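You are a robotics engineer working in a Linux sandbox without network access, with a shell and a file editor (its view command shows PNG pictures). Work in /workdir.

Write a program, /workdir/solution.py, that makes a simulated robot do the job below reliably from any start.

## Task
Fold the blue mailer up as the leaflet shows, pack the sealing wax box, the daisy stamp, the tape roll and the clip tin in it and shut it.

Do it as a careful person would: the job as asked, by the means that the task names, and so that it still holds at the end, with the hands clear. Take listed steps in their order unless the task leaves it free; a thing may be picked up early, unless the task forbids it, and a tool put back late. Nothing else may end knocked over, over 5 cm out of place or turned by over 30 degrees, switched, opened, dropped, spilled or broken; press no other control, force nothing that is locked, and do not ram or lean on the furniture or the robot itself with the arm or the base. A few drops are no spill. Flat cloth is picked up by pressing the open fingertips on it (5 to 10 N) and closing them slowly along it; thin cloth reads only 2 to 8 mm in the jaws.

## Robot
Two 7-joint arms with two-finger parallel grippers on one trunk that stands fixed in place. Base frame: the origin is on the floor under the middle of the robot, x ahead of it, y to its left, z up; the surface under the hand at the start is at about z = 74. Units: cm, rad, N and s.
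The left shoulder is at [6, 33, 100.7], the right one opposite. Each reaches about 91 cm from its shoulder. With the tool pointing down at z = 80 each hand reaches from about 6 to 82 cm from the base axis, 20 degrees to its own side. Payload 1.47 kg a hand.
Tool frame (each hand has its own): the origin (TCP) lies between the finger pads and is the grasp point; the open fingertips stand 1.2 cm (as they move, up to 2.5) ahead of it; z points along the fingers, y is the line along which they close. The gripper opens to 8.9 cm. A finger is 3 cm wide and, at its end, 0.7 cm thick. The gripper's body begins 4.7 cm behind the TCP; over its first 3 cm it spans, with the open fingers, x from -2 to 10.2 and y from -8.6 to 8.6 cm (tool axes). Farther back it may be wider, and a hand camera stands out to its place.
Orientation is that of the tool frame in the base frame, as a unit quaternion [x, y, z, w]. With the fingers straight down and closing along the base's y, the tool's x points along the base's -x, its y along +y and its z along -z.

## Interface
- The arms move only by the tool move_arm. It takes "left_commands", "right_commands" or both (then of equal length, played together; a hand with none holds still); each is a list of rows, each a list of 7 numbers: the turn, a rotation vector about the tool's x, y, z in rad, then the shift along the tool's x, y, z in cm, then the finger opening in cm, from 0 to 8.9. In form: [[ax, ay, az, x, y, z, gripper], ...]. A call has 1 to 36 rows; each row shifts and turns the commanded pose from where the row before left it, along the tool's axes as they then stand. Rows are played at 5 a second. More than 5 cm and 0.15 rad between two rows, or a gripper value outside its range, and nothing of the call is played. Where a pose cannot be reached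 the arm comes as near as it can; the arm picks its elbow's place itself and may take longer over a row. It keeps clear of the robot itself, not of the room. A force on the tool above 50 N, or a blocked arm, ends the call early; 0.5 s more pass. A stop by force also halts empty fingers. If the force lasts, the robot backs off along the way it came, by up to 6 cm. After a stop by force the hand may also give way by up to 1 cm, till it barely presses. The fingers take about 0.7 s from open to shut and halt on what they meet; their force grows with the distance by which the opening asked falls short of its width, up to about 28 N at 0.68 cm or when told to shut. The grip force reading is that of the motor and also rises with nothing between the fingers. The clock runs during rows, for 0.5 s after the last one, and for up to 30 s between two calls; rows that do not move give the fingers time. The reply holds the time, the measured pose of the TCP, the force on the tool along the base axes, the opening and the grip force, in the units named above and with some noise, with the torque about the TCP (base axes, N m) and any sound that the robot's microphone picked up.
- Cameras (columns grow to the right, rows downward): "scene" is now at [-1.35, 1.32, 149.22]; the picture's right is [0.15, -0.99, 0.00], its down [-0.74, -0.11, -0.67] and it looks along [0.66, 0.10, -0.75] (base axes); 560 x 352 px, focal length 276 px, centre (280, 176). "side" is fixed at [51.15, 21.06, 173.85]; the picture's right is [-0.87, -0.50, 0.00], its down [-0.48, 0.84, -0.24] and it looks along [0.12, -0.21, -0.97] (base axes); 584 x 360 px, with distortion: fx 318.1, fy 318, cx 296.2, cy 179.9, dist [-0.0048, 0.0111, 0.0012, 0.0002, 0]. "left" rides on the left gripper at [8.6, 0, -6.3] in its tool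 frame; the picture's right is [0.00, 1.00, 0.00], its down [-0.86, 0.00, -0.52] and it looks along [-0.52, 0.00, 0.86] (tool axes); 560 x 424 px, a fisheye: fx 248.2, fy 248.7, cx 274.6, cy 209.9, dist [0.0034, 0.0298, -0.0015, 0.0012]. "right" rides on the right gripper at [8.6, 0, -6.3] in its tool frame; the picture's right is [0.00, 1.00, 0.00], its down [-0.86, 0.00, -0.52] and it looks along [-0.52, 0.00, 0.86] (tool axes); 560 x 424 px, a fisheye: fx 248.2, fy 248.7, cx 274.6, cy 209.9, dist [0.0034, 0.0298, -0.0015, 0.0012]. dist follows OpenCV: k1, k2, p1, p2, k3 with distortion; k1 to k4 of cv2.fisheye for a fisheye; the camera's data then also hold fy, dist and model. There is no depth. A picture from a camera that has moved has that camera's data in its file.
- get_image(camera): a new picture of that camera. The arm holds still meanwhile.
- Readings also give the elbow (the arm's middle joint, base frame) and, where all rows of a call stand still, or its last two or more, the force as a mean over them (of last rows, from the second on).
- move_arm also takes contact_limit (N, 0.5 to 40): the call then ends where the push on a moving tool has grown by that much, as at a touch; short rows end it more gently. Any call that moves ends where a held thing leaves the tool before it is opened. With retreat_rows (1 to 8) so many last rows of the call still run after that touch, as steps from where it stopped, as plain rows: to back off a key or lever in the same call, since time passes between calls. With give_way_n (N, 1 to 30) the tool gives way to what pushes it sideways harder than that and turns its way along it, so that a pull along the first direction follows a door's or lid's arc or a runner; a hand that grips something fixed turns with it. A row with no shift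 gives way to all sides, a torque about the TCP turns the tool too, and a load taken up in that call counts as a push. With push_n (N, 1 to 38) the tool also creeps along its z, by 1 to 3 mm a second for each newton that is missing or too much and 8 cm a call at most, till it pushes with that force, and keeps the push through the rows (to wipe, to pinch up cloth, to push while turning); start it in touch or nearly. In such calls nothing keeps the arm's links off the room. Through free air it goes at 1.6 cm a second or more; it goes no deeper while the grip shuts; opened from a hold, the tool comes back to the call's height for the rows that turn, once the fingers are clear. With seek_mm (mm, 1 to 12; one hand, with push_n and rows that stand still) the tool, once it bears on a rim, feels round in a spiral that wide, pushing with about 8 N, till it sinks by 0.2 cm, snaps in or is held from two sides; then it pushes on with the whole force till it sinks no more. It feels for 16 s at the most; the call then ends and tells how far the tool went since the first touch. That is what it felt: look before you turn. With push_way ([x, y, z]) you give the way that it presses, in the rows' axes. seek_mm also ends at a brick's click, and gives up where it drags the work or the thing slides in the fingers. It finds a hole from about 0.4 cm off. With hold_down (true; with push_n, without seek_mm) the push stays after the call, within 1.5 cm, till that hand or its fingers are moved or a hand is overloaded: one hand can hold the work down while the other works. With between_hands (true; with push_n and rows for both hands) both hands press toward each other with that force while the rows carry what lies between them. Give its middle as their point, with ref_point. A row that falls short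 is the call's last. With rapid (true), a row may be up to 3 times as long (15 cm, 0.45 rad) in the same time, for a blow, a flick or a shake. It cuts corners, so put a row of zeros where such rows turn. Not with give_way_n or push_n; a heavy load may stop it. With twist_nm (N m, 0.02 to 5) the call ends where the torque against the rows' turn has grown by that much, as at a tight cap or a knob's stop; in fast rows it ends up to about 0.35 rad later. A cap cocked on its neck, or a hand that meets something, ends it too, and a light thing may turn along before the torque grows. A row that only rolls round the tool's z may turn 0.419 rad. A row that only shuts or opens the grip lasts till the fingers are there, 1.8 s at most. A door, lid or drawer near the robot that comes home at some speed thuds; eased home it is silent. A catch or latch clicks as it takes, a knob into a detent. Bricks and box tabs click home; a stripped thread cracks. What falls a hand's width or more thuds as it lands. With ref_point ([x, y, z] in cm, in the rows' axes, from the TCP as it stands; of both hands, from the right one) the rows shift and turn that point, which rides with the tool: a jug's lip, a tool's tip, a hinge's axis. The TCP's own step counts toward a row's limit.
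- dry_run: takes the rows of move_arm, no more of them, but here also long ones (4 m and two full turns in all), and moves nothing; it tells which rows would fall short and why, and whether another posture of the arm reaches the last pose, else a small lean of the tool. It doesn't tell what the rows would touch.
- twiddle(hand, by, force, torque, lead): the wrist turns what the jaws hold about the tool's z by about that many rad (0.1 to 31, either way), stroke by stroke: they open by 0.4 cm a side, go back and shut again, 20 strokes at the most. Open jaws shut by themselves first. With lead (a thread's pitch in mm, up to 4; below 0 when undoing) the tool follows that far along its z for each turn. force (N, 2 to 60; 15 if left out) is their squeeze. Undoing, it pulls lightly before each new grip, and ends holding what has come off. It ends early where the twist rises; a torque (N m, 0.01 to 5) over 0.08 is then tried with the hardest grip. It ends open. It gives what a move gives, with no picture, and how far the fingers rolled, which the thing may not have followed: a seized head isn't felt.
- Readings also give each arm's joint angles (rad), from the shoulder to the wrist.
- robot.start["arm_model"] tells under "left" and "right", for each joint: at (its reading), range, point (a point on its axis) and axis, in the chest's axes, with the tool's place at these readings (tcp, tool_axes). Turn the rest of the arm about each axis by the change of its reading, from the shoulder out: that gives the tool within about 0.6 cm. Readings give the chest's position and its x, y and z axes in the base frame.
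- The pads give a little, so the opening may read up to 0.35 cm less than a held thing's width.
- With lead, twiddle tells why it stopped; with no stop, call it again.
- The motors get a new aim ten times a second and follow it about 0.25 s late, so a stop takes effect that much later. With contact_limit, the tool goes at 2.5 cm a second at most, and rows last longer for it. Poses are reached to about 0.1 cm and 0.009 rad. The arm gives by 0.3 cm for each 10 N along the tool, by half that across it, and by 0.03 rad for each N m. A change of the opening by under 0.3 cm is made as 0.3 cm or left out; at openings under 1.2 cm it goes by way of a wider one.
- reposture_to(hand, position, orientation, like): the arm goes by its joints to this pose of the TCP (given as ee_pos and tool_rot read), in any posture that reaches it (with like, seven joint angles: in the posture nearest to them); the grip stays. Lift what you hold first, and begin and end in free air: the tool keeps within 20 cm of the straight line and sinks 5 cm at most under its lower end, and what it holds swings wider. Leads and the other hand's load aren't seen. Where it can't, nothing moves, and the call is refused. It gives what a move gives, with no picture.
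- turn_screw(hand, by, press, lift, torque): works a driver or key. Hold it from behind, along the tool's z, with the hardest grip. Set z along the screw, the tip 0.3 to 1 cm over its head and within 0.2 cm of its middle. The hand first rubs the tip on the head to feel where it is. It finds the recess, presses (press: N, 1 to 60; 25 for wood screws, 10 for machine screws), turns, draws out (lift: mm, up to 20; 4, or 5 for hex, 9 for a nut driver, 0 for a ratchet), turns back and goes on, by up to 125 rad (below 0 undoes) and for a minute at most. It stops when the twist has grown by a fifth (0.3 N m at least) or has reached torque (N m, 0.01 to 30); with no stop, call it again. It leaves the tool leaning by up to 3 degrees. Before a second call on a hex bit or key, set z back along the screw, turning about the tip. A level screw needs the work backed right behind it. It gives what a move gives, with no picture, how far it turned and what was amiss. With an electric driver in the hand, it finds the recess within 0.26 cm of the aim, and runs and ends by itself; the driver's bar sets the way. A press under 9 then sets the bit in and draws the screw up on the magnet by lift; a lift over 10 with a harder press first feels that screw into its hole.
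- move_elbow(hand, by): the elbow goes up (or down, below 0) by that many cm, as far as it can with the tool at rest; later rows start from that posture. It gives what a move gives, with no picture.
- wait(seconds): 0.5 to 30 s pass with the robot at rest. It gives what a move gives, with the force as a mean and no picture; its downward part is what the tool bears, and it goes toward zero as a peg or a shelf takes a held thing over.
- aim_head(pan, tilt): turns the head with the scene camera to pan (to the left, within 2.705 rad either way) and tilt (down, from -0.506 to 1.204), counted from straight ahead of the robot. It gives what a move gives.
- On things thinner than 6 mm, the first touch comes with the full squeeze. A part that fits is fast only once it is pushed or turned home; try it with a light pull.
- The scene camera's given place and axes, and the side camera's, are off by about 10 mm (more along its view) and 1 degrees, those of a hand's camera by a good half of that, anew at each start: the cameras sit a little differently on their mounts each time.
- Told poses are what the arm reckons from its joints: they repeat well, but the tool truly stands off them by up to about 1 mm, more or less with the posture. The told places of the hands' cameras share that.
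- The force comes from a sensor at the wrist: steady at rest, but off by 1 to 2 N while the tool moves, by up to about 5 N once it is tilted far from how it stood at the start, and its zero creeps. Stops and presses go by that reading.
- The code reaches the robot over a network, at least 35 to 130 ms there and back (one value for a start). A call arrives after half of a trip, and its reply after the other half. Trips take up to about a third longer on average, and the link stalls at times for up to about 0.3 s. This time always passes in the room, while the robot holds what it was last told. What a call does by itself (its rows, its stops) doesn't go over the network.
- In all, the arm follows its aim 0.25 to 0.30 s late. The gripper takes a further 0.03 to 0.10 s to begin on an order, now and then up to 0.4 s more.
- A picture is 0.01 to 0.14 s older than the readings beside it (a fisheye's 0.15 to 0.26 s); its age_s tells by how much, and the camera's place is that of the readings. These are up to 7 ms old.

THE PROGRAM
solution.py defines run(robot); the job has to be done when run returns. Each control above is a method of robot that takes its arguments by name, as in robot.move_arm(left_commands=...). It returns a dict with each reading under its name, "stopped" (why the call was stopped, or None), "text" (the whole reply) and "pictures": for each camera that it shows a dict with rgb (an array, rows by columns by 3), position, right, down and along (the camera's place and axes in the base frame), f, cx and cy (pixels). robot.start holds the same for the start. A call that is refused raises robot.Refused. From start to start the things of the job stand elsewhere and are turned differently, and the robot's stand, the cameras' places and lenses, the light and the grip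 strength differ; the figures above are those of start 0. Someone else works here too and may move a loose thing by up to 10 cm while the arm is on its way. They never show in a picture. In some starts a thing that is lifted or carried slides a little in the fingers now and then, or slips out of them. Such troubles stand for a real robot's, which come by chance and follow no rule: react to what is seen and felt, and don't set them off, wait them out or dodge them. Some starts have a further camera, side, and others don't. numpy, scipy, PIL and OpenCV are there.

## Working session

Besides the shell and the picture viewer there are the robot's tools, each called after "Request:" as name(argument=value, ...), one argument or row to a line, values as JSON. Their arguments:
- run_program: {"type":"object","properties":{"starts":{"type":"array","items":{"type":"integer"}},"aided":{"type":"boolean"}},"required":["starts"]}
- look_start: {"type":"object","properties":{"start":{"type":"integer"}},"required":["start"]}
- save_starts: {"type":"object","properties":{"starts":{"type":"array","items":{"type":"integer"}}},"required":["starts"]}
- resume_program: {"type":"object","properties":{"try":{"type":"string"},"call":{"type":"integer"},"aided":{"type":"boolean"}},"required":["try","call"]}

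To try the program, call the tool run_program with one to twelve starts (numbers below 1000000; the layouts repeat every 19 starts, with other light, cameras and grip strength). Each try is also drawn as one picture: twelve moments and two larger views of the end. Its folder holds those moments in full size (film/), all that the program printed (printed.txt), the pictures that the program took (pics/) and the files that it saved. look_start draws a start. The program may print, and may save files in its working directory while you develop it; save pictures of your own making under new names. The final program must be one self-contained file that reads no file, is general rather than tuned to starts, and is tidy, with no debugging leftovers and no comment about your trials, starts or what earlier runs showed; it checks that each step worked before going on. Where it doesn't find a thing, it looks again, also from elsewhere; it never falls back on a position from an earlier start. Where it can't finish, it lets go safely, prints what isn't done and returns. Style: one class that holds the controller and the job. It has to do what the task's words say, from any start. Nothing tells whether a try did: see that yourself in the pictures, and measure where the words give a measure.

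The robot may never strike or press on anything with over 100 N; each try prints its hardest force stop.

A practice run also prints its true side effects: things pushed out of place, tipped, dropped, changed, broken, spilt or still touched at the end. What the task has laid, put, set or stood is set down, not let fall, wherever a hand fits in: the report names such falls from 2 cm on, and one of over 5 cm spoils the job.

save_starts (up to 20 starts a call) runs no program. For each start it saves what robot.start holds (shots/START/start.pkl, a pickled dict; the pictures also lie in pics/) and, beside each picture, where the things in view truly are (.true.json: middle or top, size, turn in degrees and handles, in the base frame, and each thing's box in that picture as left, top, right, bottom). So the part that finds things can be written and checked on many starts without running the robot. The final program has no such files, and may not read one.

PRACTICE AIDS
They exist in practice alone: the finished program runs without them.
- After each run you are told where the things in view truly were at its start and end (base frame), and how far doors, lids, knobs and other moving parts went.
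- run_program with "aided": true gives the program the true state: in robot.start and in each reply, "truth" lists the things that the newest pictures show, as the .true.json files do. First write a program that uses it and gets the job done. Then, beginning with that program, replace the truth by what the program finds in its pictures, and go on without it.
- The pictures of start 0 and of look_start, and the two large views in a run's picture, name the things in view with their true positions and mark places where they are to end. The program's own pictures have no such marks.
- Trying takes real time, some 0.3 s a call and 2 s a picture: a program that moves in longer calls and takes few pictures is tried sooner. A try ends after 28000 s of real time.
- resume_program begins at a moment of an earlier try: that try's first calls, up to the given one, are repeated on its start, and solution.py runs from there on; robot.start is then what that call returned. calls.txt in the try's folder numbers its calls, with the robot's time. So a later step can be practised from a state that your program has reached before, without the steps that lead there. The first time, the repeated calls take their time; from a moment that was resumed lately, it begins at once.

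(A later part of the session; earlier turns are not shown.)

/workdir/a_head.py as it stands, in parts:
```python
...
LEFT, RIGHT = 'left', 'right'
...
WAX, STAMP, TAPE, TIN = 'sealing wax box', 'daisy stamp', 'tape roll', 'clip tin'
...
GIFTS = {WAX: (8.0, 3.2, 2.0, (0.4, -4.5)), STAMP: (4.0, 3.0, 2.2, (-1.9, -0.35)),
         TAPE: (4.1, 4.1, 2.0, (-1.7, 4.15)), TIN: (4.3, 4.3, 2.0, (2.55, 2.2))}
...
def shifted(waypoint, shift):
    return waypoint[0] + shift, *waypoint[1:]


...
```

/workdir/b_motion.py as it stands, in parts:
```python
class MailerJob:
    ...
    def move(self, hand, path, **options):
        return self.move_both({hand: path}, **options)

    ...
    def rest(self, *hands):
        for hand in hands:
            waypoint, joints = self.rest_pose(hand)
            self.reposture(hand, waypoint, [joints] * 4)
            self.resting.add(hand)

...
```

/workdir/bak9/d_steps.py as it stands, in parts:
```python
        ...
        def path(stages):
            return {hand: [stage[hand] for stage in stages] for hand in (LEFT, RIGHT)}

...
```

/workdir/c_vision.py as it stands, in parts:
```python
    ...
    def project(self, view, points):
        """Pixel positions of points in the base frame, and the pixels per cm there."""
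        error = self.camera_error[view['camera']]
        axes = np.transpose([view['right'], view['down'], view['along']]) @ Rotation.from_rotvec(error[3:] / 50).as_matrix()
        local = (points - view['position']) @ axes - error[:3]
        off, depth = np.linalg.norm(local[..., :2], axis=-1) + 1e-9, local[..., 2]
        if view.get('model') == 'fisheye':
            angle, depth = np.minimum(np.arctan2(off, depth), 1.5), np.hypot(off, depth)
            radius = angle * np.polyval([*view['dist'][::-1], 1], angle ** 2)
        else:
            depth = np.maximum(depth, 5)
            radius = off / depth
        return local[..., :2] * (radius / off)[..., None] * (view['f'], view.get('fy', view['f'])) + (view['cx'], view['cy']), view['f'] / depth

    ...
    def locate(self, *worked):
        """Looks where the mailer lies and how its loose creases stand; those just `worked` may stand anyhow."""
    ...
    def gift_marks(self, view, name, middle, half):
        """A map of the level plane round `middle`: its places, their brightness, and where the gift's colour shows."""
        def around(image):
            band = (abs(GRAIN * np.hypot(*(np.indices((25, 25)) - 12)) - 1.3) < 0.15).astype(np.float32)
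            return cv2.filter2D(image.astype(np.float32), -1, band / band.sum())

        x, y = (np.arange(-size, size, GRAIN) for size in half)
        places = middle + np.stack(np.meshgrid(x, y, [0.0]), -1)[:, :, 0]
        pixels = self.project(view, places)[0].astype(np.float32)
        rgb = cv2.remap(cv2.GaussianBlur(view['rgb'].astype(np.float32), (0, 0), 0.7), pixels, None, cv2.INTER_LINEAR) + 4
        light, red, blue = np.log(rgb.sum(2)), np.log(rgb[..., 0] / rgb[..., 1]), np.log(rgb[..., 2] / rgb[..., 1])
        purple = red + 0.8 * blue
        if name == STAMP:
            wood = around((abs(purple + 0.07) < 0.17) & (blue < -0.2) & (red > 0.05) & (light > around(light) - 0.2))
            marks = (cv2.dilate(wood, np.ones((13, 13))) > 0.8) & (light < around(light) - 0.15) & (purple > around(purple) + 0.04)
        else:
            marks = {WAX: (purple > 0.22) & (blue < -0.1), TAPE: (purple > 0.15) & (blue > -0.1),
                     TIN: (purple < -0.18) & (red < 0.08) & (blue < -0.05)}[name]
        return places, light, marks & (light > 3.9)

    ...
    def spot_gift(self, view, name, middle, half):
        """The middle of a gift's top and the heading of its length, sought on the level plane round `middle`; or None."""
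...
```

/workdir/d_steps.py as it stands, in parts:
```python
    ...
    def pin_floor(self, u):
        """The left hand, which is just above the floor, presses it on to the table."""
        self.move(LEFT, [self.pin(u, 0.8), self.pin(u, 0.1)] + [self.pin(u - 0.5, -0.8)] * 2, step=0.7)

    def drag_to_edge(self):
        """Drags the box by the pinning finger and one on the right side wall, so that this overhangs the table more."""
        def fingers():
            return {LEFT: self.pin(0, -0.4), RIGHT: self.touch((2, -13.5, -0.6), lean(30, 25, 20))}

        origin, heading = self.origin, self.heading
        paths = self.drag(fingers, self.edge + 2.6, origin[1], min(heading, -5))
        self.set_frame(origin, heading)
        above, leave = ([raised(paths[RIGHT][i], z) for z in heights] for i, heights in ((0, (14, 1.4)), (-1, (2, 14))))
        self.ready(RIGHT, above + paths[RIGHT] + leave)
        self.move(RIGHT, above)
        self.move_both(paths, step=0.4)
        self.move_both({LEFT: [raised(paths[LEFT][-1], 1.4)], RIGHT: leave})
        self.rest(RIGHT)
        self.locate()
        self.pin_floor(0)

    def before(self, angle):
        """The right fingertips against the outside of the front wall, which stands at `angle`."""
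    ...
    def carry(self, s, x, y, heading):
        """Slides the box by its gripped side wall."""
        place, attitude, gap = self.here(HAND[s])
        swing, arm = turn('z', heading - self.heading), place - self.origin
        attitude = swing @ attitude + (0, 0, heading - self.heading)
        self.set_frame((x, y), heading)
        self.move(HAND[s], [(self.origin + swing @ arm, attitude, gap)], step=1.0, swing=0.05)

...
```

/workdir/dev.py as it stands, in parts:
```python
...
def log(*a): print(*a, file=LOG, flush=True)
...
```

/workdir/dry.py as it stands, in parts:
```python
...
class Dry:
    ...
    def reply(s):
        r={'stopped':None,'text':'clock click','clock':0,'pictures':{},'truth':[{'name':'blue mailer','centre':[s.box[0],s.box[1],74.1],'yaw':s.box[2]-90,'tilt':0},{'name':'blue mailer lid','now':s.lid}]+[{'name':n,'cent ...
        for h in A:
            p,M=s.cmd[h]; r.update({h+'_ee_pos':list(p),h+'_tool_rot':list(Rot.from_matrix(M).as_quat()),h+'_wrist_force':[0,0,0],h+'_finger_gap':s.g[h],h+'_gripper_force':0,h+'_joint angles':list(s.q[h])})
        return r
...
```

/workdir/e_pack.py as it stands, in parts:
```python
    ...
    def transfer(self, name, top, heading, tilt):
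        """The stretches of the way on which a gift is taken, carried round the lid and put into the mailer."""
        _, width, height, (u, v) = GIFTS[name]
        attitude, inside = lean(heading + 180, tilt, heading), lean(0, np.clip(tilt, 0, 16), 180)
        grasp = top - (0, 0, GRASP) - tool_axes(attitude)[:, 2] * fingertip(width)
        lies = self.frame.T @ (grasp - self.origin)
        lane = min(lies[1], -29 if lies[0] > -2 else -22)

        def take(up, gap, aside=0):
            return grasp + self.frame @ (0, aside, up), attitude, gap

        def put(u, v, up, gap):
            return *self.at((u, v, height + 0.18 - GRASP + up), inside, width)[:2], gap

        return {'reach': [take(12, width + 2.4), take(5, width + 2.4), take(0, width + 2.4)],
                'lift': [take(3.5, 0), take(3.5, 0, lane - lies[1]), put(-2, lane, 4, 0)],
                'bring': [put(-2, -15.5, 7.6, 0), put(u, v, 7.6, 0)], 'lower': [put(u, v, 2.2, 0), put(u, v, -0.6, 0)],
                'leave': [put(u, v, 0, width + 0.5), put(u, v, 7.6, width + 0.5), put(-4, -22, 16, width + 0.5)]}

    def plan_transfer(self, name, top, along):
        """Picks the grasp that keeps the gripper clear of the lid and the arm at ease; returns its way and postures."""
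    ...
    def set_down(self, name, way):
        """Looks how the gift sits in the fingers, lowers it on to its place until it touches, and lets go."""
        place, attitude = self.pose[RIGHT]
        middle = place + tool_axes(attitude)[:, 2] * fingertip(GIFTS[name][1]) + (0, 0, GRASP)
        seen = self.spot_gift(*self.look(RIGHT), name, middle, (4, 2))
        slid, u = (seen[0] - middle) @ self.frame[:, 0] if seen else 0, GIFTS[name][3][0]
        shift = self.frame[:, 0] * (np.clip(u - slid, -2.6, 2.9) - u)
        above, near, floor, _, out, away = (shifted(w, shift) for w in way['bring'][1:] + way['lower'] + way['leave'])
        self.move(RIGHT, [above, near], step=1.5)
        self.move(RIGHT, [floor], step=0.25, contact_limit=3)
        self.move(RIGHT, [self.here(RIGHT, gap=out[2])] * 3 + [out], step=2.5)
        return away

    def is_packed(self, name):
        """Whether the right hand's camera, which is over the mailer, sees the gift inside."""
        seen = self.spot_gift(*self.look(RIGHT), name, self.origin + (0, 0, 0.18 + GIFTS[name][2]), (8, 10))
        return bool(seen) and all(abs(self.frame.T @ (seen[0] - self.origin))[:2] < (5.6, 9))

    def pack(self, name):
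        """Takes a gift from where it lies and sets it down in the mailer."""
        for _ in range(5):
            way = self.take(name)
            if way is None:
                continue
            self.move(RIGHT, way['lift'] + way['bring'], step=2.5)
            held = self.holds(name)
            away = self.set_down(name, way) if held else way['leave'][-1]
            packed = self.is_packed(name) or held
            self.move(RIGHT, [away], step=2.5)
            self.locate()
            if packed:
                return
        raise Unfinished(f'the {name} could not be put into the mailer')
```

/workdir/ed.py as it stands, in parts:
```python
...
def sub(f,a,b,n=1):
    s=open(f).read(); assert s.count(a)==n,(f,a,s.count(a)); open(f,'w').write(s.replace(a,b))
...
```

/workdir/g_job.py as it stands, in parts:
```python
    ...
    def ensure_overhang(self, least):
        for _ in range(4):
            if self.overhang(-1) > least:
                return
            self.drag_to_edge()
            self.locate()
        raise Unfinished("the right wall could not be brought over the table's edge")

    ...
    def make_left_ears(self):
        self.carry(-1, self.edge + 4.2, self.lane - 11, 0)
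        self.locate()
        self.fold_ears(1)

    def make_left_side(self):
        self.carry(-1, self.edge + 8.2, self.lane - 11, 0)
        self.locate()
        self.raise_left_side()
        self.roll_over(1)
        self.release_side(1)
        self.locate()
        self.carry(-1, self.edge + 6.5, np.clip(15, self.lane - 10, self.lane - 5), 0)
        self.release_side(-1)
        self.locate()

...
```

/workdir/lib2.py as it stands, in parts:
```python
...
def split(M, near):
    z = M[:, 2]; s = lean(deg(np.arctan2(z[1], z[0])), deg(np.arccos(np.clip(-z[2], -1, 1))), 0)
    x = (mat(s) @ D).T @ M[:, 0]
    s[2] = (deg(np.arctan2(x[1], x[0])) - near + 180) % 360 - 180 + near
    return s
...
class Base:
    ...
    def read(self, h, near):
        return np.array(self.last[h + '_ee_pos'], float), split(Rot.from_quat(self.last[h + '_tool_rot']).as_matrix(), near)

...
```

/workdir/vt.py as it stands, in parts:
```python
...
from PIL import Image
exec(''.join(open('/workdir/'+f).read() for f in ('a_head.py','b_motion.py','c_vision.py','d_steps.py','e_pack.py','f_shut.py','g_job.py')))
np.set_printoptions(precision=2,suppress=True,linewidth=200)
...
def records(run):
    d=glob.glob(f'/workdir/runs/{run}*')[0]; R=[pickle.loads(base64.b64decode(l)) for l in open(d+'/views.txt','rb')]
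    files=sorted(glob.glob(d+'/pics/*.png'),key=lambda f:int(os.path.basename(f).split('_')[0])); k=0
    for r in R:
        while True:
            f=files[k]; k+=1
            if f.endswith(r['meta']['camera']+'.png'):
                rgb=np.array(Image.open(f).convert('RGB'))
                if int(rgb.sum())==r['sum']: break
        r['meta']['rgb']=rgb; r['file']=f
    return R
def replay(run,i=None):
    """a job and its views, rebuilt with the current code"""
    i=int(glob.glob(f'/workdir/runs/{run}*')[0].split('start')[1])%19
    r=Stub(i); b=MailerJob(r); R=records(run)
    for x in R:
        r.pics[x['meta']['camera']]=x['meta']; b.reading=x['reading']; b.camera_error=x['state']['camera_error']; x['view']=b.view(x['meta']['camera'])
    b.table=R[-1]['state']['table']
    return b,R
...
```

View /workdir/tmp/a.png

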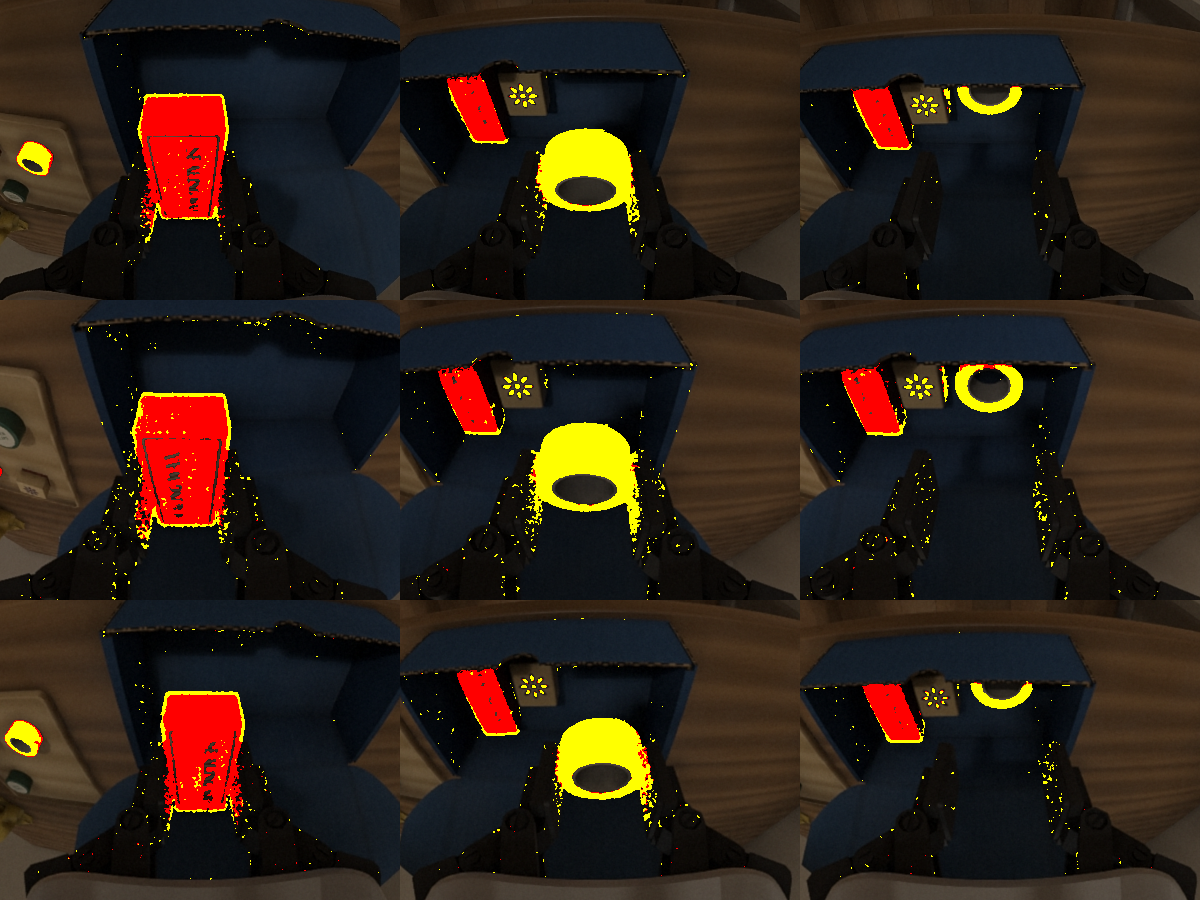

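```bash
cd /workdir && cat ed.py && python3 - <<'E'
from ed import *
sub('c_vision.py', """            marks = {WAX: (purple > 0.22) & (blue < -0.1), TAPE: (purple > 0.15) & (blue > -0.1),
                     TIN: (purple < -0.18) & (red < 0.08) & (blue < -0.05)}[name]
""", """            vivid = rgb[..., 0] - rgb[..., 1] > 22
            marks = {WAX: vivid & (purple > 0.22) & (blue < -0.1), TAPE: vivid & (purple > 0.15) & (blue > -0.1),
                     TIN: (purple < -0.18) & (red < 0.08) & (blue < -0.05)}[name]
""")
sub('g_job.py', "self.carry(-1, self.edge + 4.2, self.lane - 11, 0)", "self.carry(-1, max(52, self.edge + 0.7), self.lane - 11, 0)")
sub('g_job.py', "self.carry(-1, self.edge + 8.2, self.lane - 11, 0)", "self.carry(-1, max(56, self.edge + 5.5), self.lane - 11, 0)")
sub('g_job.py', "self.carry(-1, self.edge + 6.5, np.clip", "self.carry(-1, max(54.3, self.edge + 4), np.clip")
sub('g_job.py', """            self.drag_to_edge()
            self.locate()
""", """            self.drag_to_edge()
""")
sub('d_steps.py', """        self.rest(RIGHT)
        self.locate()
        self.pin_floor(0)
""", """        self.rest(RIGHT)
        self.locate()
        self.pin_floor(0)
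        self.locate()
""")
E
cat > tmp/h4.py <<'E'
import sys; sys.path.insert(0,'/workdir')
from vt import *
for run in sys.argv[1:]:
    b,R=replay(run); log=open(glob.glob(f'/workdir/runs/{run}*')[0]+'/log.txt').read().split('\n')
    for l in log:
        if ' spot ' not in l: continue
        n=int(l.split()[0][1:]); name=[g for g in GIFTS if g[:4]==l.split()[2][:4]][0]; half=eval(l[l.index('('):l.index(')')+1])
        x=[r for r in R if r['n']==n][0]; t=x['T'].get(name); b.camera_error=x['state']['camera_error']
        if not t: continue
        top=np.array([*t['centre'][:2],t['foot_top_z'][1]]); r=b.spot_gift(x['view'],name,top if half[0]==4 else np.r_[x['state']['origin'][:2],top[2]] if half[0]==8 else np.r_[66,x['view']['position'][1],top[2]],half)
        print(run[4:],n,name[:4],half,'NONE' if r is None else (r[0]-top)[:2], '' if r is None or name in (TAPE,TIN) else round((r[1]-t['yaw']+90)%180-90),end=' | ' if half[0]!=8 else '\n')
E
python3 tmp/h4.py 054_start14 054_start2 054_start3 | sed 's/start[0-9]* //g'
```

```text
import os; os.chdir('/workdir')
def sub(f,a,b,n=1):
    s=open(f).read(); assert s.count(a)==n,(f,a,s.count(a)); open(f,'w').write(s.replace(a,b))
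def cut(f,a,b,new):
    s=open(f).read(); i=s.index(a); j=s.index(b,i+1) if b else len(s); open(f,'w').write(s[:i]+new+s[j:])
36 tape (22, 26) [0.01 0.08]  | 36 dais (22, 26) [-0.11  0.18] 0 | 36 clip (22, 26) [-0.19  0.14]  | 36 seal (22, 26) [-0.03  0.12] 0 | 202 seal (22, 26) [0.09 0.09] 2 | 206 seal (4, 4) [0.02 0.13] 0 | 211 seal (4, 2) [-0.35  0.18] 1 | 216 seal (8, 10) [0.75 0.02] 0
223 dais (22, 26) [-0.06  0.16] 0 | 227 dais (4, 4) [ 0.06 -0.03] 6 | 231 dais (22, 26) [-0.12  0.1 ] 0 | 235 dais (4, 4) [-0.21  0.03] 2 | 241 dais (4, 2) [-0.16  0.08] 8 | 246 dais (8, 10) [-0.05  0.16] -2
253 tape (22, 26) [0.07 0.1 ]  | 257 tape (4, 4) [0.07 0.14]  | 262 tape (4, 2) [0.03 0.19]  | 267 tape (8, 10) NONE 
274 clip (22, 26) [-0.1   0.18]  | 278 clip (4, 4) [-0.02  0.21]  | 283 clip (4, 2) [0.11 0.13]  | 288 clip (8, 10) [-0.02  0.1 ] 
36 dais (22, 26) [-0.11 -0.16] 1 | 36 seal (22, 26) [-0.03 -0.04] 0 | 36 clip (22, 26) [-0.04 -0.04]  | 36 tape (22, 26) [0.07 0.04]  | 198 seal (22, 26) [-0.03  0.11] 0 | 202 seal (4, 4) [-0.01  0.15] 0 | 207 seal (4, 2) [0.02 0.08] -2 | 212 seal (8, 10) [-0.14  0.07] -2
219 dais (22, 26) [-0.09 -0.05] 1 | 223 dais (4, 4) [-0.24 -0.1 ] 0 | 229 dais (4, 2) [-0.26  0.08] -6 | 234 dais (8, 10) [0.08 0.24] 0
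241 tape (22, 26) [ 0.07 -0.02]  | 245 tape (4, 4) [0.05 0.13]  | 250 tape (4, 2) [0.07 0.08]  | 255 tape (8, 10) [0.22 0.02] 
262 clip (22, 26) [-0.06  0.08]  | 266 clip (4, 4) [0.06 0.15]  | 271 clip (4, 2) [0.15 0.14]  | 276 clip (8, 10) [0.   0.09] 
36 seal (22, 26) [0.01 0.03] 2 | 36 tape (22, 26) [0.05 0.06]  | 36 dais (22, 26) [-0.12  0.06] 1 | 36 clip (22, 26) [-0.1   0.03]  | 207 seal (22, 26) [-0.14  0.18] 2 | 211 seal (4, 4) [-0.1   0.19] 0 | 216 seal (4, 2) [-0.32  0.03] 0 | 221 seal (8, 10) [-0.06  0.22] -2
228 dais (22, 26) [-0.1   0.17] 1 | 232 dais (4, 4) [0.05 0.19] 1 | 237 dais (4, 2) [-0.13  0.17] -6 | 242 dais (8, 10) [0.04 0.22] 0
249 tape (22, 26) [0.04 0.19]  | 253 tape (4, 4) [0.11 0.18]  | 258 tape (4, 2) [-0.06  0.15]  | 263 tape (8, 10) NONE 
270 clip (22, 26) [-0.15  0.16]  | 274 clip (4, 4) [-0.09  0.15]  | 279 clip (4, 2) [0.09 0.1 ]  | 284 clip (8, 10) [0.09 0.14] 
```

```bash
cd /workdir && ./mk && time S='[(52.8,24.6),(52.8,29)]' python3 dry.py
```

```text
cost: miss room ease wall inner low other | in out
The mailer is folded, packed and shut.
The mailer is folded, packed and shut.
(52.8, 24.6) #187 take ready r [0.1 0.5 0.2 1.6 -0.1 1.3 0.0] off 0.0 cost [0.0 1.5 0.0 0.0 0.0 0.0 0.0 0.2 0.4]
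(52.8, 24.6) #251 take ready r [-0.0 0.6 0.6 1.6 -0.5 0.9 -2.4] off 0.0 cost [0.0 1.4 0.0 0.0 0.0 0.0 0.0 0.1 0.5]
(52.8, 29) #62 fold_back ready l [0.2 0.3 -0.1 2.0 0.0 0.6 -1.5] off 0.0 cost [0.0 0.5 0.7 0.0 0.0 0.0 0.0 0.3 0.5]
(52.8, 29) #63 fold_back ready r [-0.2 0.5 0.5 1.8 1.2 0.9 -0.5] off 0.0 cost [0.0 0.0 0.4 0.0 0.0 0.0 0.8 0.4 0.4]
(52.8, 29) #187 take ready r [0.3 0.5 0.1 1.5 -0.0 1.3 0.0] off 0.0 cost [0.0 1.1 0.0 0.0 0.0 0.0 0.0 0.1 0.4]
(52.8, 29) #229 take ready r [-0.2 0.5 0.8 1.8 -0.6 0.9 -2.2] off 0.0 cost [0.0 0.7 0.8 0.0 0.1 0.0 0.0 0.2 0.6]
(52.8, 29) #250 take ready r [0.0 0.6 0.6 1.7 -0.8 0.7 -2.1] off 0.0 cost [0.0 1.3 0.7 0.0 0.1 0.0 0.0 0.2 0.5]
real	0m17.431s
user	0m32.152s
sys	0m0.891s
```

```bash
cd /workdir && python3 - <<'E'
from ed import *
sub('e_pack.py', """                'bring': [put(-2, -15.5, 7.6, 0), put(u, v, 7.6, 0)], 'lower': [put(u, v, 2.2, 0), put(u, v, -0.6, 0)],
                'leave': [put(u, v, 0, width + 0.5), put(u, v, 7.6, width + 0.5), put(-4, -22, 16, width + 0.5)]}
""", """                'bring': [put(-2, -15.5, 7.6, 0), put(u, v, 7.6, 0)],
                'lower': [put(u, v, 7.6, 0), put(u, v, 2.2, 0), put(u, v, -0.6, 0), put(u, v, 7.6, width + 0.5)],
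                'leave': [put(0, 0, 15, 6), put(-4, -22, 16, 6)]}
""")
sub('e_pack.py', """        above, near, floor, _, out, away = (shifted(w, shift) for w in way['bring'][1:] + way['lower'] + way['leave'])
""", """        above, near, floor, out = (shifted(waypoint, shift) for waypoint in way['lower'])
""")
sub('e_pack.py', """ + [out], step=2.5)
        return away
""", """ + [out], step=2.5)
""")
sub('e_pack.py', """            away = self.set_down(name, way) if held else way['leave'][-1]
            packed = self.is_packed(name) or held
            self.move(RIGHT, [away], step=2.5)
""", """            if held:
                self.set_down(name, way)
            self.move(RIGHT, way['leave'][:1], step=2.5)
            packed = self.is_packed(name) or held
            self.move(RIGHT, way['leave'][1:], step=2.5)
""")
E
./mk && S='[(47.8,12),(47.8,30)]' python3 dry.py
```

```text
cost: miss room ease wall inner low other | in out
The mailer is folded, packed and shut.
The mailer is folded, packed and shut.
(47.8, 12) #93 fold_ear ready r [0.1 0.7 0.2 1.5 0.8 1.1 0.1] off 0.0 cost [0.0 0.0 0.0 0.0 0.0 0.0 0.0 1.3 0.4]
(47.8, 12) #101 fold_ear ready r [0.8 -0.1 0.0 2.5 0.2 0.2 0.8] off 0.0 cost [0.0 0.0 1.1 0.0 0.0 0.0 0.0 0.2 0.2]
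(47.8, 12) #122 ready_for_side ready r [-0.5 0.1 1.4 2.5 -1.3 0.7 2.1] off 0.0 cost [0.0 0.8 1.0 0.0 0.0 0.0 0.0 0.4 0.2]
(47.8, 12) #162 ready_for_side ready l [0.1 0.2 -0.2 2.4 1.3 0.8 -1.3] off 0.0 cost [0.0 0.0 0.8 0.0 0.0 0.0 0.4 0.4 0.5]
(47.8, 12) #187 take ready r [-0.5 0.5 0.6 1.7 -0.3 1.3 -0.1] off 0.0 cost [0.0 1.5 0.0 0.0 0.0 0.0 0.0 0.1 0.4]
(47.8, 12) #210 take ready r [-0.3 0.8 0.5 1.2 -0.4 1.5 -0.1] off 0.0 cost [0.0 1.5 0.0 0.0 0.0 0.0 0.0 0.1 0.4]
(47.8, 12) #233 take ready r [-0.7 0.4 1.1 2.0 -0.7 1.0 -1.6] off 0.0 cost [0.0 1.5 0.1 0.0 0.0 0.0 0.0 0.1 0.6]
(47.8, 12) #255 take ready r [-0.7 0.8 1.2 1.7 -0.9 1.0 -2.4] off 0.0 cost [1.1 1.5 0.0 0.0 0.0 0.0 0.0 0.1 7.7]
(47.8, 30) #62 fold_back ready l [0.3 0.1 -0.1 2.2 0.0 0.6 -1.5] off 0.0 cost [0.0 1.0 1.3 0.0 0.0 0.0 0.0 0.3 0.5]
(47.8, 30) #162 ready_for_side ready l [-0.9 0.3 0.4 2.2 0.9 0.9 -1.3] off 0.0 cost [0.0 0.0 0.9 0.0 0.0 0.0 0.3 0.3 0.3]
(47.8, 30) #231 take ready r [-0.2 0.6 0.9 1.8 -0.7 0.9 -2.1] off 0.0 cost [0.0 0.9 0.3 0.0 0.1 0.0 0.0 0.1 0.5]
(47.8, 30) #253 take ready r [0.1 0.7 0.5 1.4 -0.5 1.0 -2.4] off 0.0 cost [0.0 1.2 1.0 0.0 0.1 0.0 0.0 0.2 0.6]
```

Request:
run_program(
  starts=[1,5,6,27,34,47,30,32,54,37,19,26],
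  aided=true,
)

```text
start 1: the program ran to its end; ended at 677 s after 361 calls; force stops 0; side effects: none; picture: runs/056_start1/film.png
truly, at the start (base frame, cm): blue mailer middle [59.1, 21.2, 74.1], turned -69.0 degrees; sealing wax box middle [68.5, -18.8, 75.4], turned -77.0 degrees; blue mailer inside top [59.5, 21.4, 74.2], turned -69.0 degrees; daisy stamp middle [57.8, -11.2, 75.5], turned -170.0 degrees; tape roll middle [65.4, -8.8, 75.4], turned -163.0 degrees; clip tin middle [61.1, -21.7, 75.4], turned -148.0 degrees; blue mailer front wall middle [51.3, 18.2, 74.1], turned to 0.0 degrees (shut 90.0, open 0.0); blue mailer right front ear middle [55.4, 7.7, 74.1], turned to -0.0 degrees (shut 90.0, open 0.0); gift tray middle [63.4, -15.7, 74.6], turned -163.0 degrees; blue mailer left front ear middle [47.3, 28.8, 74.1], turned to -0.0 degrees (shut 90.0, open 0.0); blue mailer right outer wall middle [63.4, 10.1, 74.1], turned to -0.0 degrees (shut 90.0, open 0.0); blue mailer left outer wall middle [54.8, 32.4, 74.1], turned to -0.0 degrees (shut 90.0, open 0.0); blue mailer right wall top middle [64.5, 7.2, 74.1], turned to 0.0 degrees (shut 90.0, open 0.0); blue mailer left wall top middle [53.7, 35.3, 74.1], turned to 0.0 degrees (shut 90.0, open 0.0); blue mailer right inner wall middle [65.6, 4.4, 74.1], turned to 0.0 degrees (shut 90.0, open 0.0); blue mailer back wall middle [67.0, 24.3, 74.1], turned to -0.0 degrees (shut 90.0, open 0.0)
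truly, at the end (base frame, cm): blue mailer middle [57.1, 14.7, 74.1], turned -89.0 degrees; sealing wax box middle [58.6, 10.1, 75.2], turned 1.0 degrees; blue mailer inside top [57.5, 14.7, 74.2], turned -89.0 degrees; daisy stamp middle [55.6, 14.1, 75.3], turned -178.0 degrees; tape roll middle [55.8, 18.9, 75.2], turned -161.0 degrees; clip tin middle [59.6, 17.0, 75.2], turned -147.0 degrees; blue mailer left wall top middle [57.0, 23.6, 79.8], turned to 88.1 degrees (shut 90.0, open 0.0); blue mailer right wall top middle [57.2, 5.8, 79.8], turned to 88.6 degrees (shut 90.0, open 0.0); blue mailer right front ear middle [54.0, 5.8, 76.8], turned to 89.5 degrees (shut 90.0, open 0.0); blue mailer left lid wing middle [56.9, 22.8, 77.5], turned to 93.1 degrees (shut 90.0, open 0.0); blue mailer left front ear middle [53.8, 23.5, 76.8], turned to 89.5 degrees (shut 90.0, open 0.0); blue mailer right lid wing middle [57.1, 6.6, 77.5], turned to 95.7 degrees (shut 90.0, open 0.0); blue mailer left outer wall middle [57.0, 23.8, 77.0], turned to 89.5 degrees (shut 90.0, open 0.0); blue mailer right outer wall middle [57.2, 5.6, 77.0], turned to 89.6 degrees (shut 90.0, open 0.0); blue mailer left inner wall middle [57.0, 23.3, 77.0], turned to 91.7 degrees (shut 90.0, open 0.0); blue mailer right inner wall middle [57.2, 6.1, 77.0], turned to 91.5 degrees (shut 90.0, open 0.0)
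truly, parts that move: blue mailer front wall turns from 90 (shut) to 0 (open) degrees: 0 at the start, 0 to 159.3 on the way, 89.5 at the end; blue mailer right front ear turns from 90 (shut) to 0 (open) degrees: -0 at the start, -65.4 to 162.4 on the way, 89.5 at the end; blue mailer left front ear turns from 90 (shut) to 0 (open) degrees: -0 at the start, -65.4 to 162.3 on the way, 89.5 at the end; blue mailer right outer wall turns from 90 (shut) to 0 (open) degrees: -0 at the start, -0 to 90.5 on the way, 89.6 at the end; blue mailer left outer wall turns from 90 (shut) to 0 (open) degrees: -0 at the start, -0 to 90.4 on the way, 89.5 at the end; blue mailer right wall top turns from 90 (shut) to 0 (open) degrees: 0 at the start, 0 to 102.5 on the way, 88.6 at the end; blue mailer left wall top turns from 90 (shut) to 0 (open) degrees: 0 at the start, 0 to 103.4 on the way, 88.1 at the end; blue mailer right inner wall turns from 90 (shut) to 0 (open) degrees: 0 at the start, 0 to 106.1 on the way, 91.5 at the end
The mailer is folded, packed and shut.

start 5: the program ran to its end; ended at 710 s after 362 calls; force stops 0; side effects: none; picture: runs/056_start5/film.png
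truly, at the start (base frame, cm): blue mailer middle [62.6, 28.7, 74.1], turned -87.0 degrees; sealing wax box middle [65.2, -7.4, 75.4], turned 79.0 degrees; blue mailer inside top [63.0, 28.7, 74.2], turned -87.0 degrees; daisy stamp middle [71.8, -18.8, 75.5], turned -14.0 degrees; tape roll middle [63.9, -17.8, 75.4], turned -7.0 degrees; clip tin middle [73.2, -7.9, 75.4], turned 8.0 degrees; blue mailer right front ear middle [54.9, 17.0, 74.1], turned to -0.0 degrees (shut 90.0, open 0.0); blue mailer front wall middle [54.2, 28.3, 74.1], turned to -0.0 degrees (shut 90.0, open 0.0); blue mailer right outer wall middle [63.2, 16.8, 74.1], turned to -0.0 degrees (shut 90.0, open 0.0); blue mailer right wall top middle [63.4, 13.7, 74.1], turned to 0.0 degrees (shut 90.0, open 0.0); blue mailer right inner wall middle [63.5, 10.7, 74.1], turned to 0.0 degrees (shut 90.0, open 0.0); blue mailer left front ear middle [53.8, 39.6, 74.1], turned to -0.0 degrees (shut 90.0, open 0.0); blue mailer right back ear middle [71.5, 17.8, 74.1], turned to 0.0 degrees (shut 90.0, open 0.0); blue mailer back wall middle [71.1, 29.1, 74.1], turned to -0.0 degrees (shut 90.0, open 0.0); blue mailer left outer wall middle [62.0, 40.6, 74.1], turned to -0.0 degrees (shut 90.0, open 0.0); gift tray middle [68.6, -12.4, 74.6], turned -7.0 degrees
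truly, at the end (base frame, cm): blue mailer middle [61.7, 15.0, 74.1], turned -91.0 degrees; sealing wax box middle [62.8, 10.5, 75.2], turned 0.0 degrees; blue mailer inside top [62.1, 15.0, 74.2], turned -91.0 degrees; daisy stamp middle [60.4, 14.4, 75.3], turned -1.0 degrees; tape roll middle [60.7, 19.2, 75.2], turned -6.0 degrees; clip tin middle [64.8, 17.1, 75.2], turned 7.0 degrees; blue mailer left wall top middle [61.9, 23.8, 79.8], turned to 87.8 degrees (shut 90.0, open 0.0); blue mailer right wall top middle [61.6, 6.1, 79.8], turned to 87.0 degrees (shut 90.0, open 0.0); blue mailer left front ear middle [58.7, 23.9, 76.8], turned to 89.5 degrees (shut 90.0, open 0.0); blue mailer right front ear middle [58.4, 6.2, 76.8], turned to 89.5 degrees (shut 90.0, open 0.0); blue mailer left lid wing middle [61.8, 23.0, 77.5], turned to 95.1 degrees (shut 90.0, open 0.0); blue mailer right lid wing middle [61.5, 6.9, 77.5], turned to 95.5 degrees (shut 90.0, open 0.0); blue mailer left outer wall middle [61.9, 24.1, 77.0], turned to 89.5 degrees (shut 90.0, open 0.0); blue mailer right outer wall middle [61.6, 5.9, 77.0], turned to 89.6 degrees (shut 90.0, open 0.0); blue mailer left inner wall middle [61.9, 23.6, 77.0], turned to 91.5 degrees (shut 90.0, open 0.0); blue mailer right inner wall middle [61.6, 6.3, 77.0], turned to 93.1 degrees (shut 90.0, open 0.0)
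truly, parts that move: blue mailer right front ear turns from 90 (shut) to 0 (open) degrees: -0 at the start, -59.3 to 159.3 on the way, 89.5 at the end; blue mailer front wall turns from 90 (shut) to 0 (open) degrees: -0 at the start, -0 to 157.6 on the way, 89.5 at the end; blue mailer right outer wall turns from 90 (shut) to 0 (open) degrees: -0 at the start, -0 to 90.5 on the way, 89.6 at the end; blue mailer right wall top turns from 90 (shut) to 0 (open) degrees: 0 at the start, 0 to 101.7 on the way, 87 at the end; blue mailer right inner wall turns from 90 (shut) to 0 (open) degrees: 0 at the start, 0 to 111.1 on the way, 93.1 at the end; blue mailer left front ear turns from 90 (shut) to 0 (open) degrees: -0 at the start, -59.3 to 156.1 on the way, 89.5 at the end; blue mailer right back ear turns from 90 (shut) to 0 (open) degrees: 0 at the start, -46.4 to 156.5 on the way, 89.5 at the end; blue mailer back wall turns from 90 (shut) to 0 (open) degrees: -0 at the start, -0 to 154.6 on the way, 90.8 at the end
The mailer is folded, packed and shut.

start 6: the program ran to its end; ended at 726 s after 369 calls; force stops 0; side effects: none; picture: runs/056_start6/film.png
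truly, at the start (base frame, cm): blue mailer middle [58.5, 24.5, 74.1], turned -72.0 degrees; sealing wax box middle [59.5, -13.0, 75.4], turned 86.0 degrees; blue mailer inside top [58.9, 24.6, 74.2], turned -72.0 degrees; daisy stamp middle [67.5, -23.5, 75.5], turned -7.0 degrees; tape roll middle [59.5, -23.5, 75.4], turned 0.0 degrees; clip tin middle [67.5, -12.5, 75.4], turned 15.0 degrees; gift tray middle [63.5, -17.5, 74.6], turned 0.0 degrees; blue mailer front wall middle [50.5, 21.9, 74.1], turned to 0.0 degrees (shut 90.0, open 0.0); blue mailer right front ear middle [54.0, 11.2, 74.1], turned to -0.0 degrees (shut 90.0, open 0.0); blue mailer left front ear middle [47.1, 32.7, 74.1], turned to -0.0 degrees (shut 90.0, open 0.0); blue mailer right outer wall middle [62.1, 13.1, 74.1], turned to -0.0 degrees (shut 90.0, open 0.0); blue mailer right inner wall middle [64.0, 7.3, 74.1], turned to 0.0 degrees (shut 90.0, open 0.0); blue mailer right wall top middle [63.1, 10.2, 74.1], turned to 0.0 degrees (shut 90.0, open 0.0); blue mailer left outer wall middle [54.8, 35.9, 74.1], turned to -0.0 degrees (shut 90.0, open 0.0); blue mailer left wall top middle [53.9, 38.8, 74.1], turned to 0.0 degrees (shut 90.0, open 0.0); blue mailer back wall middle [66.5, 27.1, 74.1], turned to -0.0 degrees (shut 90.0, open 0.0)
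truly, at the end (base frame, cm): blue mailer middle [57.0, 14.5, 74.1], turned -91.0 degrees; sealing wax box middle [57.6, 9.9, 75.2], turned 2.0 degrees; blue mailer inside top [57.4, 14.5, 74.2], turned -91.0 degrees; daisy stamp middle [55.2, 13.8, 75.3], turned 0.0 degrees; tape roll middle [55.4, 18.5, 75.2], turned 0.0 degrees; clip tin middle [59.8, 16.6, 75.2], turned 14.0 degrees; blue mailer left wall top middle [57.1, 23.4, 79.8], turned to 86.6 degrees (shut 90.0, open 0.0); blue mailer right wall top middle [57.0, 5.6, 79.8], turned to 86.4 degrees (shut 90.0, open 0.0); blue mailer left front ear middle [54.0, 23.4, 76.8], turned to 89.5 degrees (shut 90.0, open 0.0); blue mailer left lid wing middle [57.1, 22.6, 77.5], turned to 95.2 degrees (shut 90.0, open 0.0); blue mailer right lid wing middle [56.9, 6.4, 77.5], turned to 93.9 degrees (shut 90.0, open 0.0); blue mailer right front ear middle [53.8, 5.7, 76.8], turned to 89.5 degrees (shut 90.0, open 0.0); blue mailer left outer wall middle [57.1, 23.6, 77.0], turned to 89.5 degrees (shut 90.0, open 0.0); blue mailer right outer wall middle [57.0, 5.4, 77.0], turned to 89.6 degrees (shut 90.0, open 0.0); blue mailer left inner wall middle [57.1, 23.1, 77.0], turned to 92.6 degrees (shut 90.0, open 0.0); blue mailer right inner wall middle [57.0, 5.9, 77.0], turned to 93.7 degrees (shut 90.0, open 0.0)
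truly, parts that move: blue mailer front wall turns from 90 (shut) to 0 (open) degrees: 0 at the start, 0 to 159.7 on the way, 89.5 at the end; blue mailer right front ear turns from 90 (shut) to 0 (open) degrees: -0 at the start, -66.9 to 162.3 on the way, 89.5 at the end; blue mailer left front ear turns from 90 (shut) to 0 (open) degrees: -0 at the start, -66.9 to 153.4 on the way, 89.5 at the end; blue mailer right outer wall turns from 90 (shut) to 0 (open) degrees: -0 at the start, -0 to 90.5 on the way, 89.6 at the end; blue mailer right inner wall turns from 90 (shut) to 0 (open) degrees: 0 at the start, 0 to 105.7 on the way, 93.7 at the end; blue mailer right wall top turns from 90 (shut) to 0 (open) degrees: 0 at the start, 0 to 102.8 on the way, 86.4 at the end; blue mailer left outer wall turns from 90 (shut) to 0 (open) degrees: -0 at the start, -0 to 89.8 on the way, 89.5 at the end; blue mailer left wall top turns from 90 (shut) to 0 (open) degrees: 0 at the start, 0 to 87.8 on the way, 86.6 at the end
The mailer is folded, packed and shut.

start 27: the program ran to its end; ended at 701 s after 362 calls; force stops 0; side effects: none; picture: runs/056_start27/film.png
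truly, at the start (base frame, cm): blue mailer middle [61.8, 27.5, 74.1], turned -95.0 degrees; sealing wax box middle [71.7, -6.7, 75.4], turned 1.0 degrees; blue mailer inside top [62.2, 27.5, 74.2], turned -95.0 degrees; daisy stamp middle [61.8, -15.5, 75.5], turned -92.0 degrees; tape roll middle [61.2, -7.5, 75.4], turned -85.0 degrees; clip tin middle [72.8, -14.6, 75.4], turned -70.0 degrees; blue mailer right front ear middle [52.6, 16.9, 74.1], turned to -0.0 degrees (shut 90.0, open 0.0); blue mailer front wall middle [53.4, 28.2, 74.1], turned to -0.0 degrees (shut 90.0, open 0.0); blue mailer right outer wall middle [60.8, 15.6, 74.1], turned to -0.0 degrees (shut 90.0, open 0.0); blue mailer right wall top middle [60.6, 12.6, 74.1], turned to 0.0 degrees (shut 90.0, open 0.0); blue mailer right inner wall middle [60.3, 9.5, 74.1], turned to 0.0 degrees (shut 90.0, open 0.0); blue mailer left front ear middle [54.4, 39.5, 74.1], turned to -0.0 degrees (shut 90.0, open 0.0); blue mailer right back ear middle [69.1, 15.6, 74.1], turned to 0.0 degrees (shut 90.0, open 0.0); blue mailer back wall middle [70.2, 26.9, 74.1], turned to -0.0 degrees (shut 90.0, open 0.0); blue mailer left outer wall middle [62.7, 39.4, 74.1], turned to -0.0 degrees (shut 90.0, open 0.0); blue mailer left wall top middle [63.0, 42.5, 74.1], turned to 0.0 degrees (shut 90.0, open 0.0)
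truly, at the end (base frame, cm): blue mailer middle [61.9, 16.1, 74.1], turned -90.0 degrees; sealing wax box middle [62.7, 11.6, 75.2], turned 1.0 degrees; blue mailer inside top [62.3, 16.1, 74.2], turned -90.0 degrees; daisy stamp middle [59.8, 15.6, 75.3], turned 0.0 degrees; tape roll middle [60.1, 20.4, 75.2], turned -85.0 degrees; clip tin middle [64.5, 18.3, 75.2], turned -71.0 degrees; blue mailer left wall top middle [61.9, 24.9, 79.8], turned to 87.9 degrees (shut 90.0, open 0.0); blue mailer right wall top middle [61.9, 7.2, 79.8], turned to 88.5 degrees (shut 90.0, open 0.0); blue mailer left front ear middle [58.7, 24.9, 76.8], turned to 89.5 degrees (shut 90.0, open 0.0); blue mailer right front ear middle [58.8, 7.2, 76.8], turned to 89.5 degrees (shut 90.0, open 0.0); blue mailer left lid wing middle [61.9, 24.1, 77.5], turned to 96.4 degrees (shut 90.0, open 0.0); blue mailer right lid wing middle [61.9, 8.0, 77.5], turned to 95.7 degrees (shut 90.0, open 0.0); blue mailer left outer wall middle [61.9, 25.2, 77.0], turned to 89.6 degrees (shut 90.0, open 0.0); blue mailer right outer wall middle [61.9, 7.0, 77.0], turned to 89.6 degrees (shut 90.0, open 0.0); blue mailer left inner wall middle [61.9, 24.7, 77.0], turned to 92.1 degrees (shut 90.0, open 0.0); blue mailer right inner wall middle [61.9, 7.4, 77.0], turned to 91.7 degrees (shut 90.0, open 0.0)
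truly, parts that move: blue mailer right front ear turns from 90 (shut) to 0 (open) degrees: -0 at the start, -59.3 to 162.7 on the way, 89.5 at the end; blue mailer front wall turns from 90 (shut) to 0 (open) degrees: -0 at the start, -0 to 157.7 on the way, 89.5 at the end; blue mailer right outer wall turns from 90 (shut) to 0 (open) degrees: -0 at the start, -0 to 90.5 on the way, 89.6 at the end; blue mailer right wall top turns from 90 (shut) to 0 (open) degrees: 0 at the start, 0 to 102.6 on the way, 88.5 at the end; blue mailer right inner wall turns from 90 (shut) to 0 (open) degrees: 0 at the start, 0 to 102.8 on the way, 91.7 at the end; blue mailer left front ear turns from 90 (shut) to 0 (open) degrees: -0 at the start, -59.3 to 165.5 on the way, 89.5 at the end; blue mailer right back ear turns from 90 (shut) to 0 (open) degrees: 0 at the start, -55.1 to 155.4 on the way, 89.5 at the end; blue mailer back wall turns from 90 (shut) to 0 (open) degrees: -0 at the start, -0 to 158 on the way, 90.7 at the end
The mailer is folded, packed and shut.

start 34: the program ran to its end; ended at 573 s after 316 calls; force stops 0; side effects: none; picture: runs/056_start34/film.png
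truly, at the start (base frame, cm): blue mailer middle [62.1, 28.7, 74.1], turned -80.0 degrees; sealing wax box middle [77.6, -8.6, 75.4], turned -24.0 degrees; blue mailer inside top [62.5, 28.8, 74.2], turned -80.0 degrees; daisy stamp middle [64.9, -12.5, 75.5], turned -117.0 degrees; tape roll middle [67.7, -5.0, 75.4], turned -110.0 degrees; clip tin middle [75.3, -16.3, 75.4], turned -95.0 degrees; blue mailer front wall middle [53.8, 27.2, 74.1], turned to 0.0 degrees (shut 90.0, open 0.0); blue mailer right front ear middle [56.0, 16.1, 74.1], turned to -0.0 degrees (shut 90.0, open 0.0); blue mailer left front ear middle [51.9, 38.4, 74.1], turned to -0.0 degrees (shut 90.0, open 0.0); blue mailer right outer wall middle [64.3, 17.0, 74.1], turned to -0.0 degrees (shut 90.0, open 0.0); gift tray middle [72.0, -10.8, 74.6], turned -110.0 degrees; blue mailer right wall top middle [64.8, 14.0, 74.1], turned to 0.0 degrees (shut 90.0, open 0.0); blue mailer right inner wall middle [65.4, 11.0, 74.1], turned to 0.0 degrees (shut 90.0, open 0.0); blue mailer left outer wall middle [59.9, 40.5, 74.1], turned to -0.0 degrees (shut 90.0, open 0.0)
truly, at the end (base frame, cm): blue mailer middle [58.0, 16.3, 74.1], turned -84.0 degrees; sealing wax box middle [59.6, 12.4, 75.2], turned -1.0 degrees; blue mailer inside top [58.4, 16.4, 74.2], turned -84.0 degrees; daisy stamp middle [55.9, 15.6, 75.3], turned 6.0 degrees; tape roll middle [55.9, 20.4, 75.2], turned -62.0 degrees; clip tin middle [60.1, 18.8, 75.2], turned -89.0 degrees; blue mailer left lid wing middle [63.4, 27.3, 85.4], turned to -1.4 degrees (shut 90.0, open 0.0); blue mailer tuck flap middle [65.4, 17.1, 93.2], turned to 1.3 degrees (shut 90.0, open 0.0); blue mailer left wall top middle [57.1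, 25.1, 79.8], turned to 94.0 degrees (shut 90.0, open 0.0); blue mailer lid middle [64.4, 17.0, 85.2], turned to -6.6 degrees (shut 90.0, open 0.0); blue mailer left front ear middle [53.9, 24.8, 76.8], turned to 89.5 degrees (shut 90.0, open 0.0); blue mailer left outer wall middle [57.1, 25.4, 77.0], turned to 89.5 degrees (shut 90.0, open 0.0); blue mailer left inner wall middle [57.1, 24.9, 77.0], turned to 85.3 degrees (shut 90.0, open 0.0); blue mailer left back ear middle [60.3, 25.5, 76.8], turned to 89.5 degrees (shut 90.0, open 0.0); blue mailer front wall middle [52.4, 15.7, 76.9], turned to 89.2 degrees (shut 90.0, open 0.0); blue mailer back wall middle [63.6, 16.9, 77.0], turned to 89.2 degrees (shut 90.0, open 0.0)
truly, parts that move: blue mailer front wall turns from 90 (shut) to 0 (open) degrees: 0 at the start, 0 to 157.1 on the way, 89.2 at the end; blue mailer right front ear turns from 90 (shut) to 0 (open) degrees: -0 at the start, -57.5 to 160.3 on the way, 89.5 at the end; blue mailer left front ear turns from 90 (shut) to 0 (open) degrees: -0 at the start, -57.5 to 154.1 on the way, 89.5 at the end; blue mailer right outer wall turns from 90 (shut) to 0 (open) degrees: -0 at the start, -0 to 90.5 on the way, 89.6 at the end; blue mailer right wall top turns from 90 (shut) to 0 (open) degrees: 0 at the start, 0 to 103.1 on the way, 88.5 at the end; blue mailer right inner wall turns from 90 (shut) to 0 (open) degrees: 0 at the start, 0 to 106.7 on the way, 91.9 at the end; blue mailer left outer wall turns from 90 (shut) to 0 (open) degrees: -0 at the start, -0 to 89.9 on the way, 89.5 at the end; blue mailer left inner wall turns from 90 (shut) to 0 (open) degrees: 0 at the start, 0 to 105.9 on the way, 85.3 at the end
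Stopped: the right arm found no way to its next place. Not done: the lid's wings, creasing the lid, the tuck flap, shutting the lid.

start 47: the program ran to its end; ended at 704 s after 363 calls; force stops 1, the hardest at 50 N; side effects: none; picture: runs/056_start47/film.png
truly, at the start (base frame, cm): blue mailer middle [61.1, 18.6, 74.1], turned -93.0 degrees; sealing wax box middle [70.1, -20.5, 75.4], turned -77.0 degrees; blue mailer inside top [61.5, 18.6, 74.2], turned -93.0 degrees; daisy stamp middle [59.4, -12.8, 75.5], turned -170.0 degrees; tape roll middle [67.0, -10.4, 75.4], turned -163.0 degrees; clip tin middle [62.6, -23.3, 75.4], turned -148.0 degrees; blue mailer front wall middle [52.7, 19.1, 74.1], turned to 0.0 degrees (shut 90.0, open 0.0); gift tray middle [65.0, -17.3, 74.6], turned -163.0 degrees; blue mailer right front ear middle [52.2, 7.8, 74.1], turned to -0.0 degrees (shut 90.0, open 0.0); blue mailer left front ear middle [53.5, 30.4, 74.1], turned to -0.0 degrees (shut 90.0, open 0.0); blue mailer right inner wall middle [60.0, 0.6, 74.1], turned to 0.0 degrees (shut 90.0, open 0.0); blue mailer right outer wall middle [60.4, 6.7, 74.1], turned to -0.0 degrees (shut 90.0, open 0.0); blue mailer left outer wall middle [61.8, 30.6, 74.1], turned to -0.0 degrees (shut 90.0, open 0.0); blue mailer right wall top middle [60.2, 3.6, 74.1], turned to 0.0 degrees (shut 90.0, open 0.0); blue mailer left wall top middle [62.0, 33.6, 74.1], turned to 0.0 degrees (shut 90.0, open 0.0); blue mailer left inner wall middle [62.2, 36.7, 74.1], turned to 0.0 degrees (shut 90.0, open 0.0)
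truly, at the end (base frame, cm): blue mailer middle [56.5, 15.1, 74.1], turned -88.0 degrees; sealing wax box middle [57.6, 10.5, 75.2], turned 2.0 degrees; blue mailer inside top [56.9, 15.1, 74.2], turned -88.0 degrees; daisy stamp middle [54.8, 14.4, 75.3], turned -179.0 degrees; tape roll middle [55.1, 19.2, 75.2], turned -171.0 degrees; clip tin middle [59.1, 17.3, 75.2], turned -147.0 degrees; blue mailer left wall top middle [56.3, 24.0, 79.8], turned to 95.3 degrees (shut 90.0, open 0.0); blue mailer right wall top middle [56.8, 6.2, 79.8], turned to 87.5 degrees (shut 90.0, open 0.0); blue mailer left lid wing middle [56.2, 23.1, 77.5], turned to 95.4 degrees (shut 90.0, open 0.0); blue mailer left outer wall middle [56.3, 24.2, 77.0], turned to 89.6 degrees (shut 90.0, open 0.0); blue mailer left front ear middle [53.1, 23.9, 76.8], turned to 89.5 degrees (shut 90.0, open 0.0); blue mailer right lid wing middle [56.7, 7.0, 77.5], turned to 94.5 degrees (shut 90.0, open 0.0); blue mailer right front ear middle [53.6, 6.1, 76.8], turned to 89.5 degrees (shut 90.0, open 0.0); blue mailer right outer wall middle [56.8, 6.0, 77.0], turned to 89.6 degrees (shut 90.0, open 0.0); blue mailer left inner wall middle [56.3, 23.7, 77.0], turned to 84.0 degrees (shut 90.0, open 0.0); blue mailer right inner wall middle [56.8, 6.5, 77.0], turned to 92.7 degrees (shut 90.0, open 0.0)
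truly, parts that move: blue mailer front wall turns from 90 (shut) to 0 (open) degrees: 0 at the start, 0 to 158.4 on the way, 89.5 at the end; blue mailer right front ear turns from 90 (shut) to 0 (open) degrees: -0 at the start, -62.3 to 162.8 on the way, 89.5 at the end; blue mailer left front ear turns from 90 (shut) to 0 (open) degrees: -0 at the start, -62.3 to 158.6 on the way, 89.5 at the end; blue mailer right inner wall turns from 90 (shut) to 0 (open) degrees: 0 at the start, 0 to 109 on the way, 92.7 at the end; blue mailer right outer wall turns from 90 (shut) to 0 (open) degrees: -0 at the start, -0 to 90.5 on the way, 89.6 at the end; blue mailer left outer wall turns from 90 (shut) to 0 (open) degrees: -0 at the start, -0 to 90.4 on the way, 89.6 at the end; blue mailer right wall top turns from 90 (shut) to 0 (open) degrees: 0 at the start, 0 to 102.2 on the way, 87.5 at the end; blue mailer left wall top turns from 90 (shut) to 0 (open) degrees: 0 at the start, 0 to 103.2 on the way, 95.3 at the end
The mailer is folded, packed and shut.

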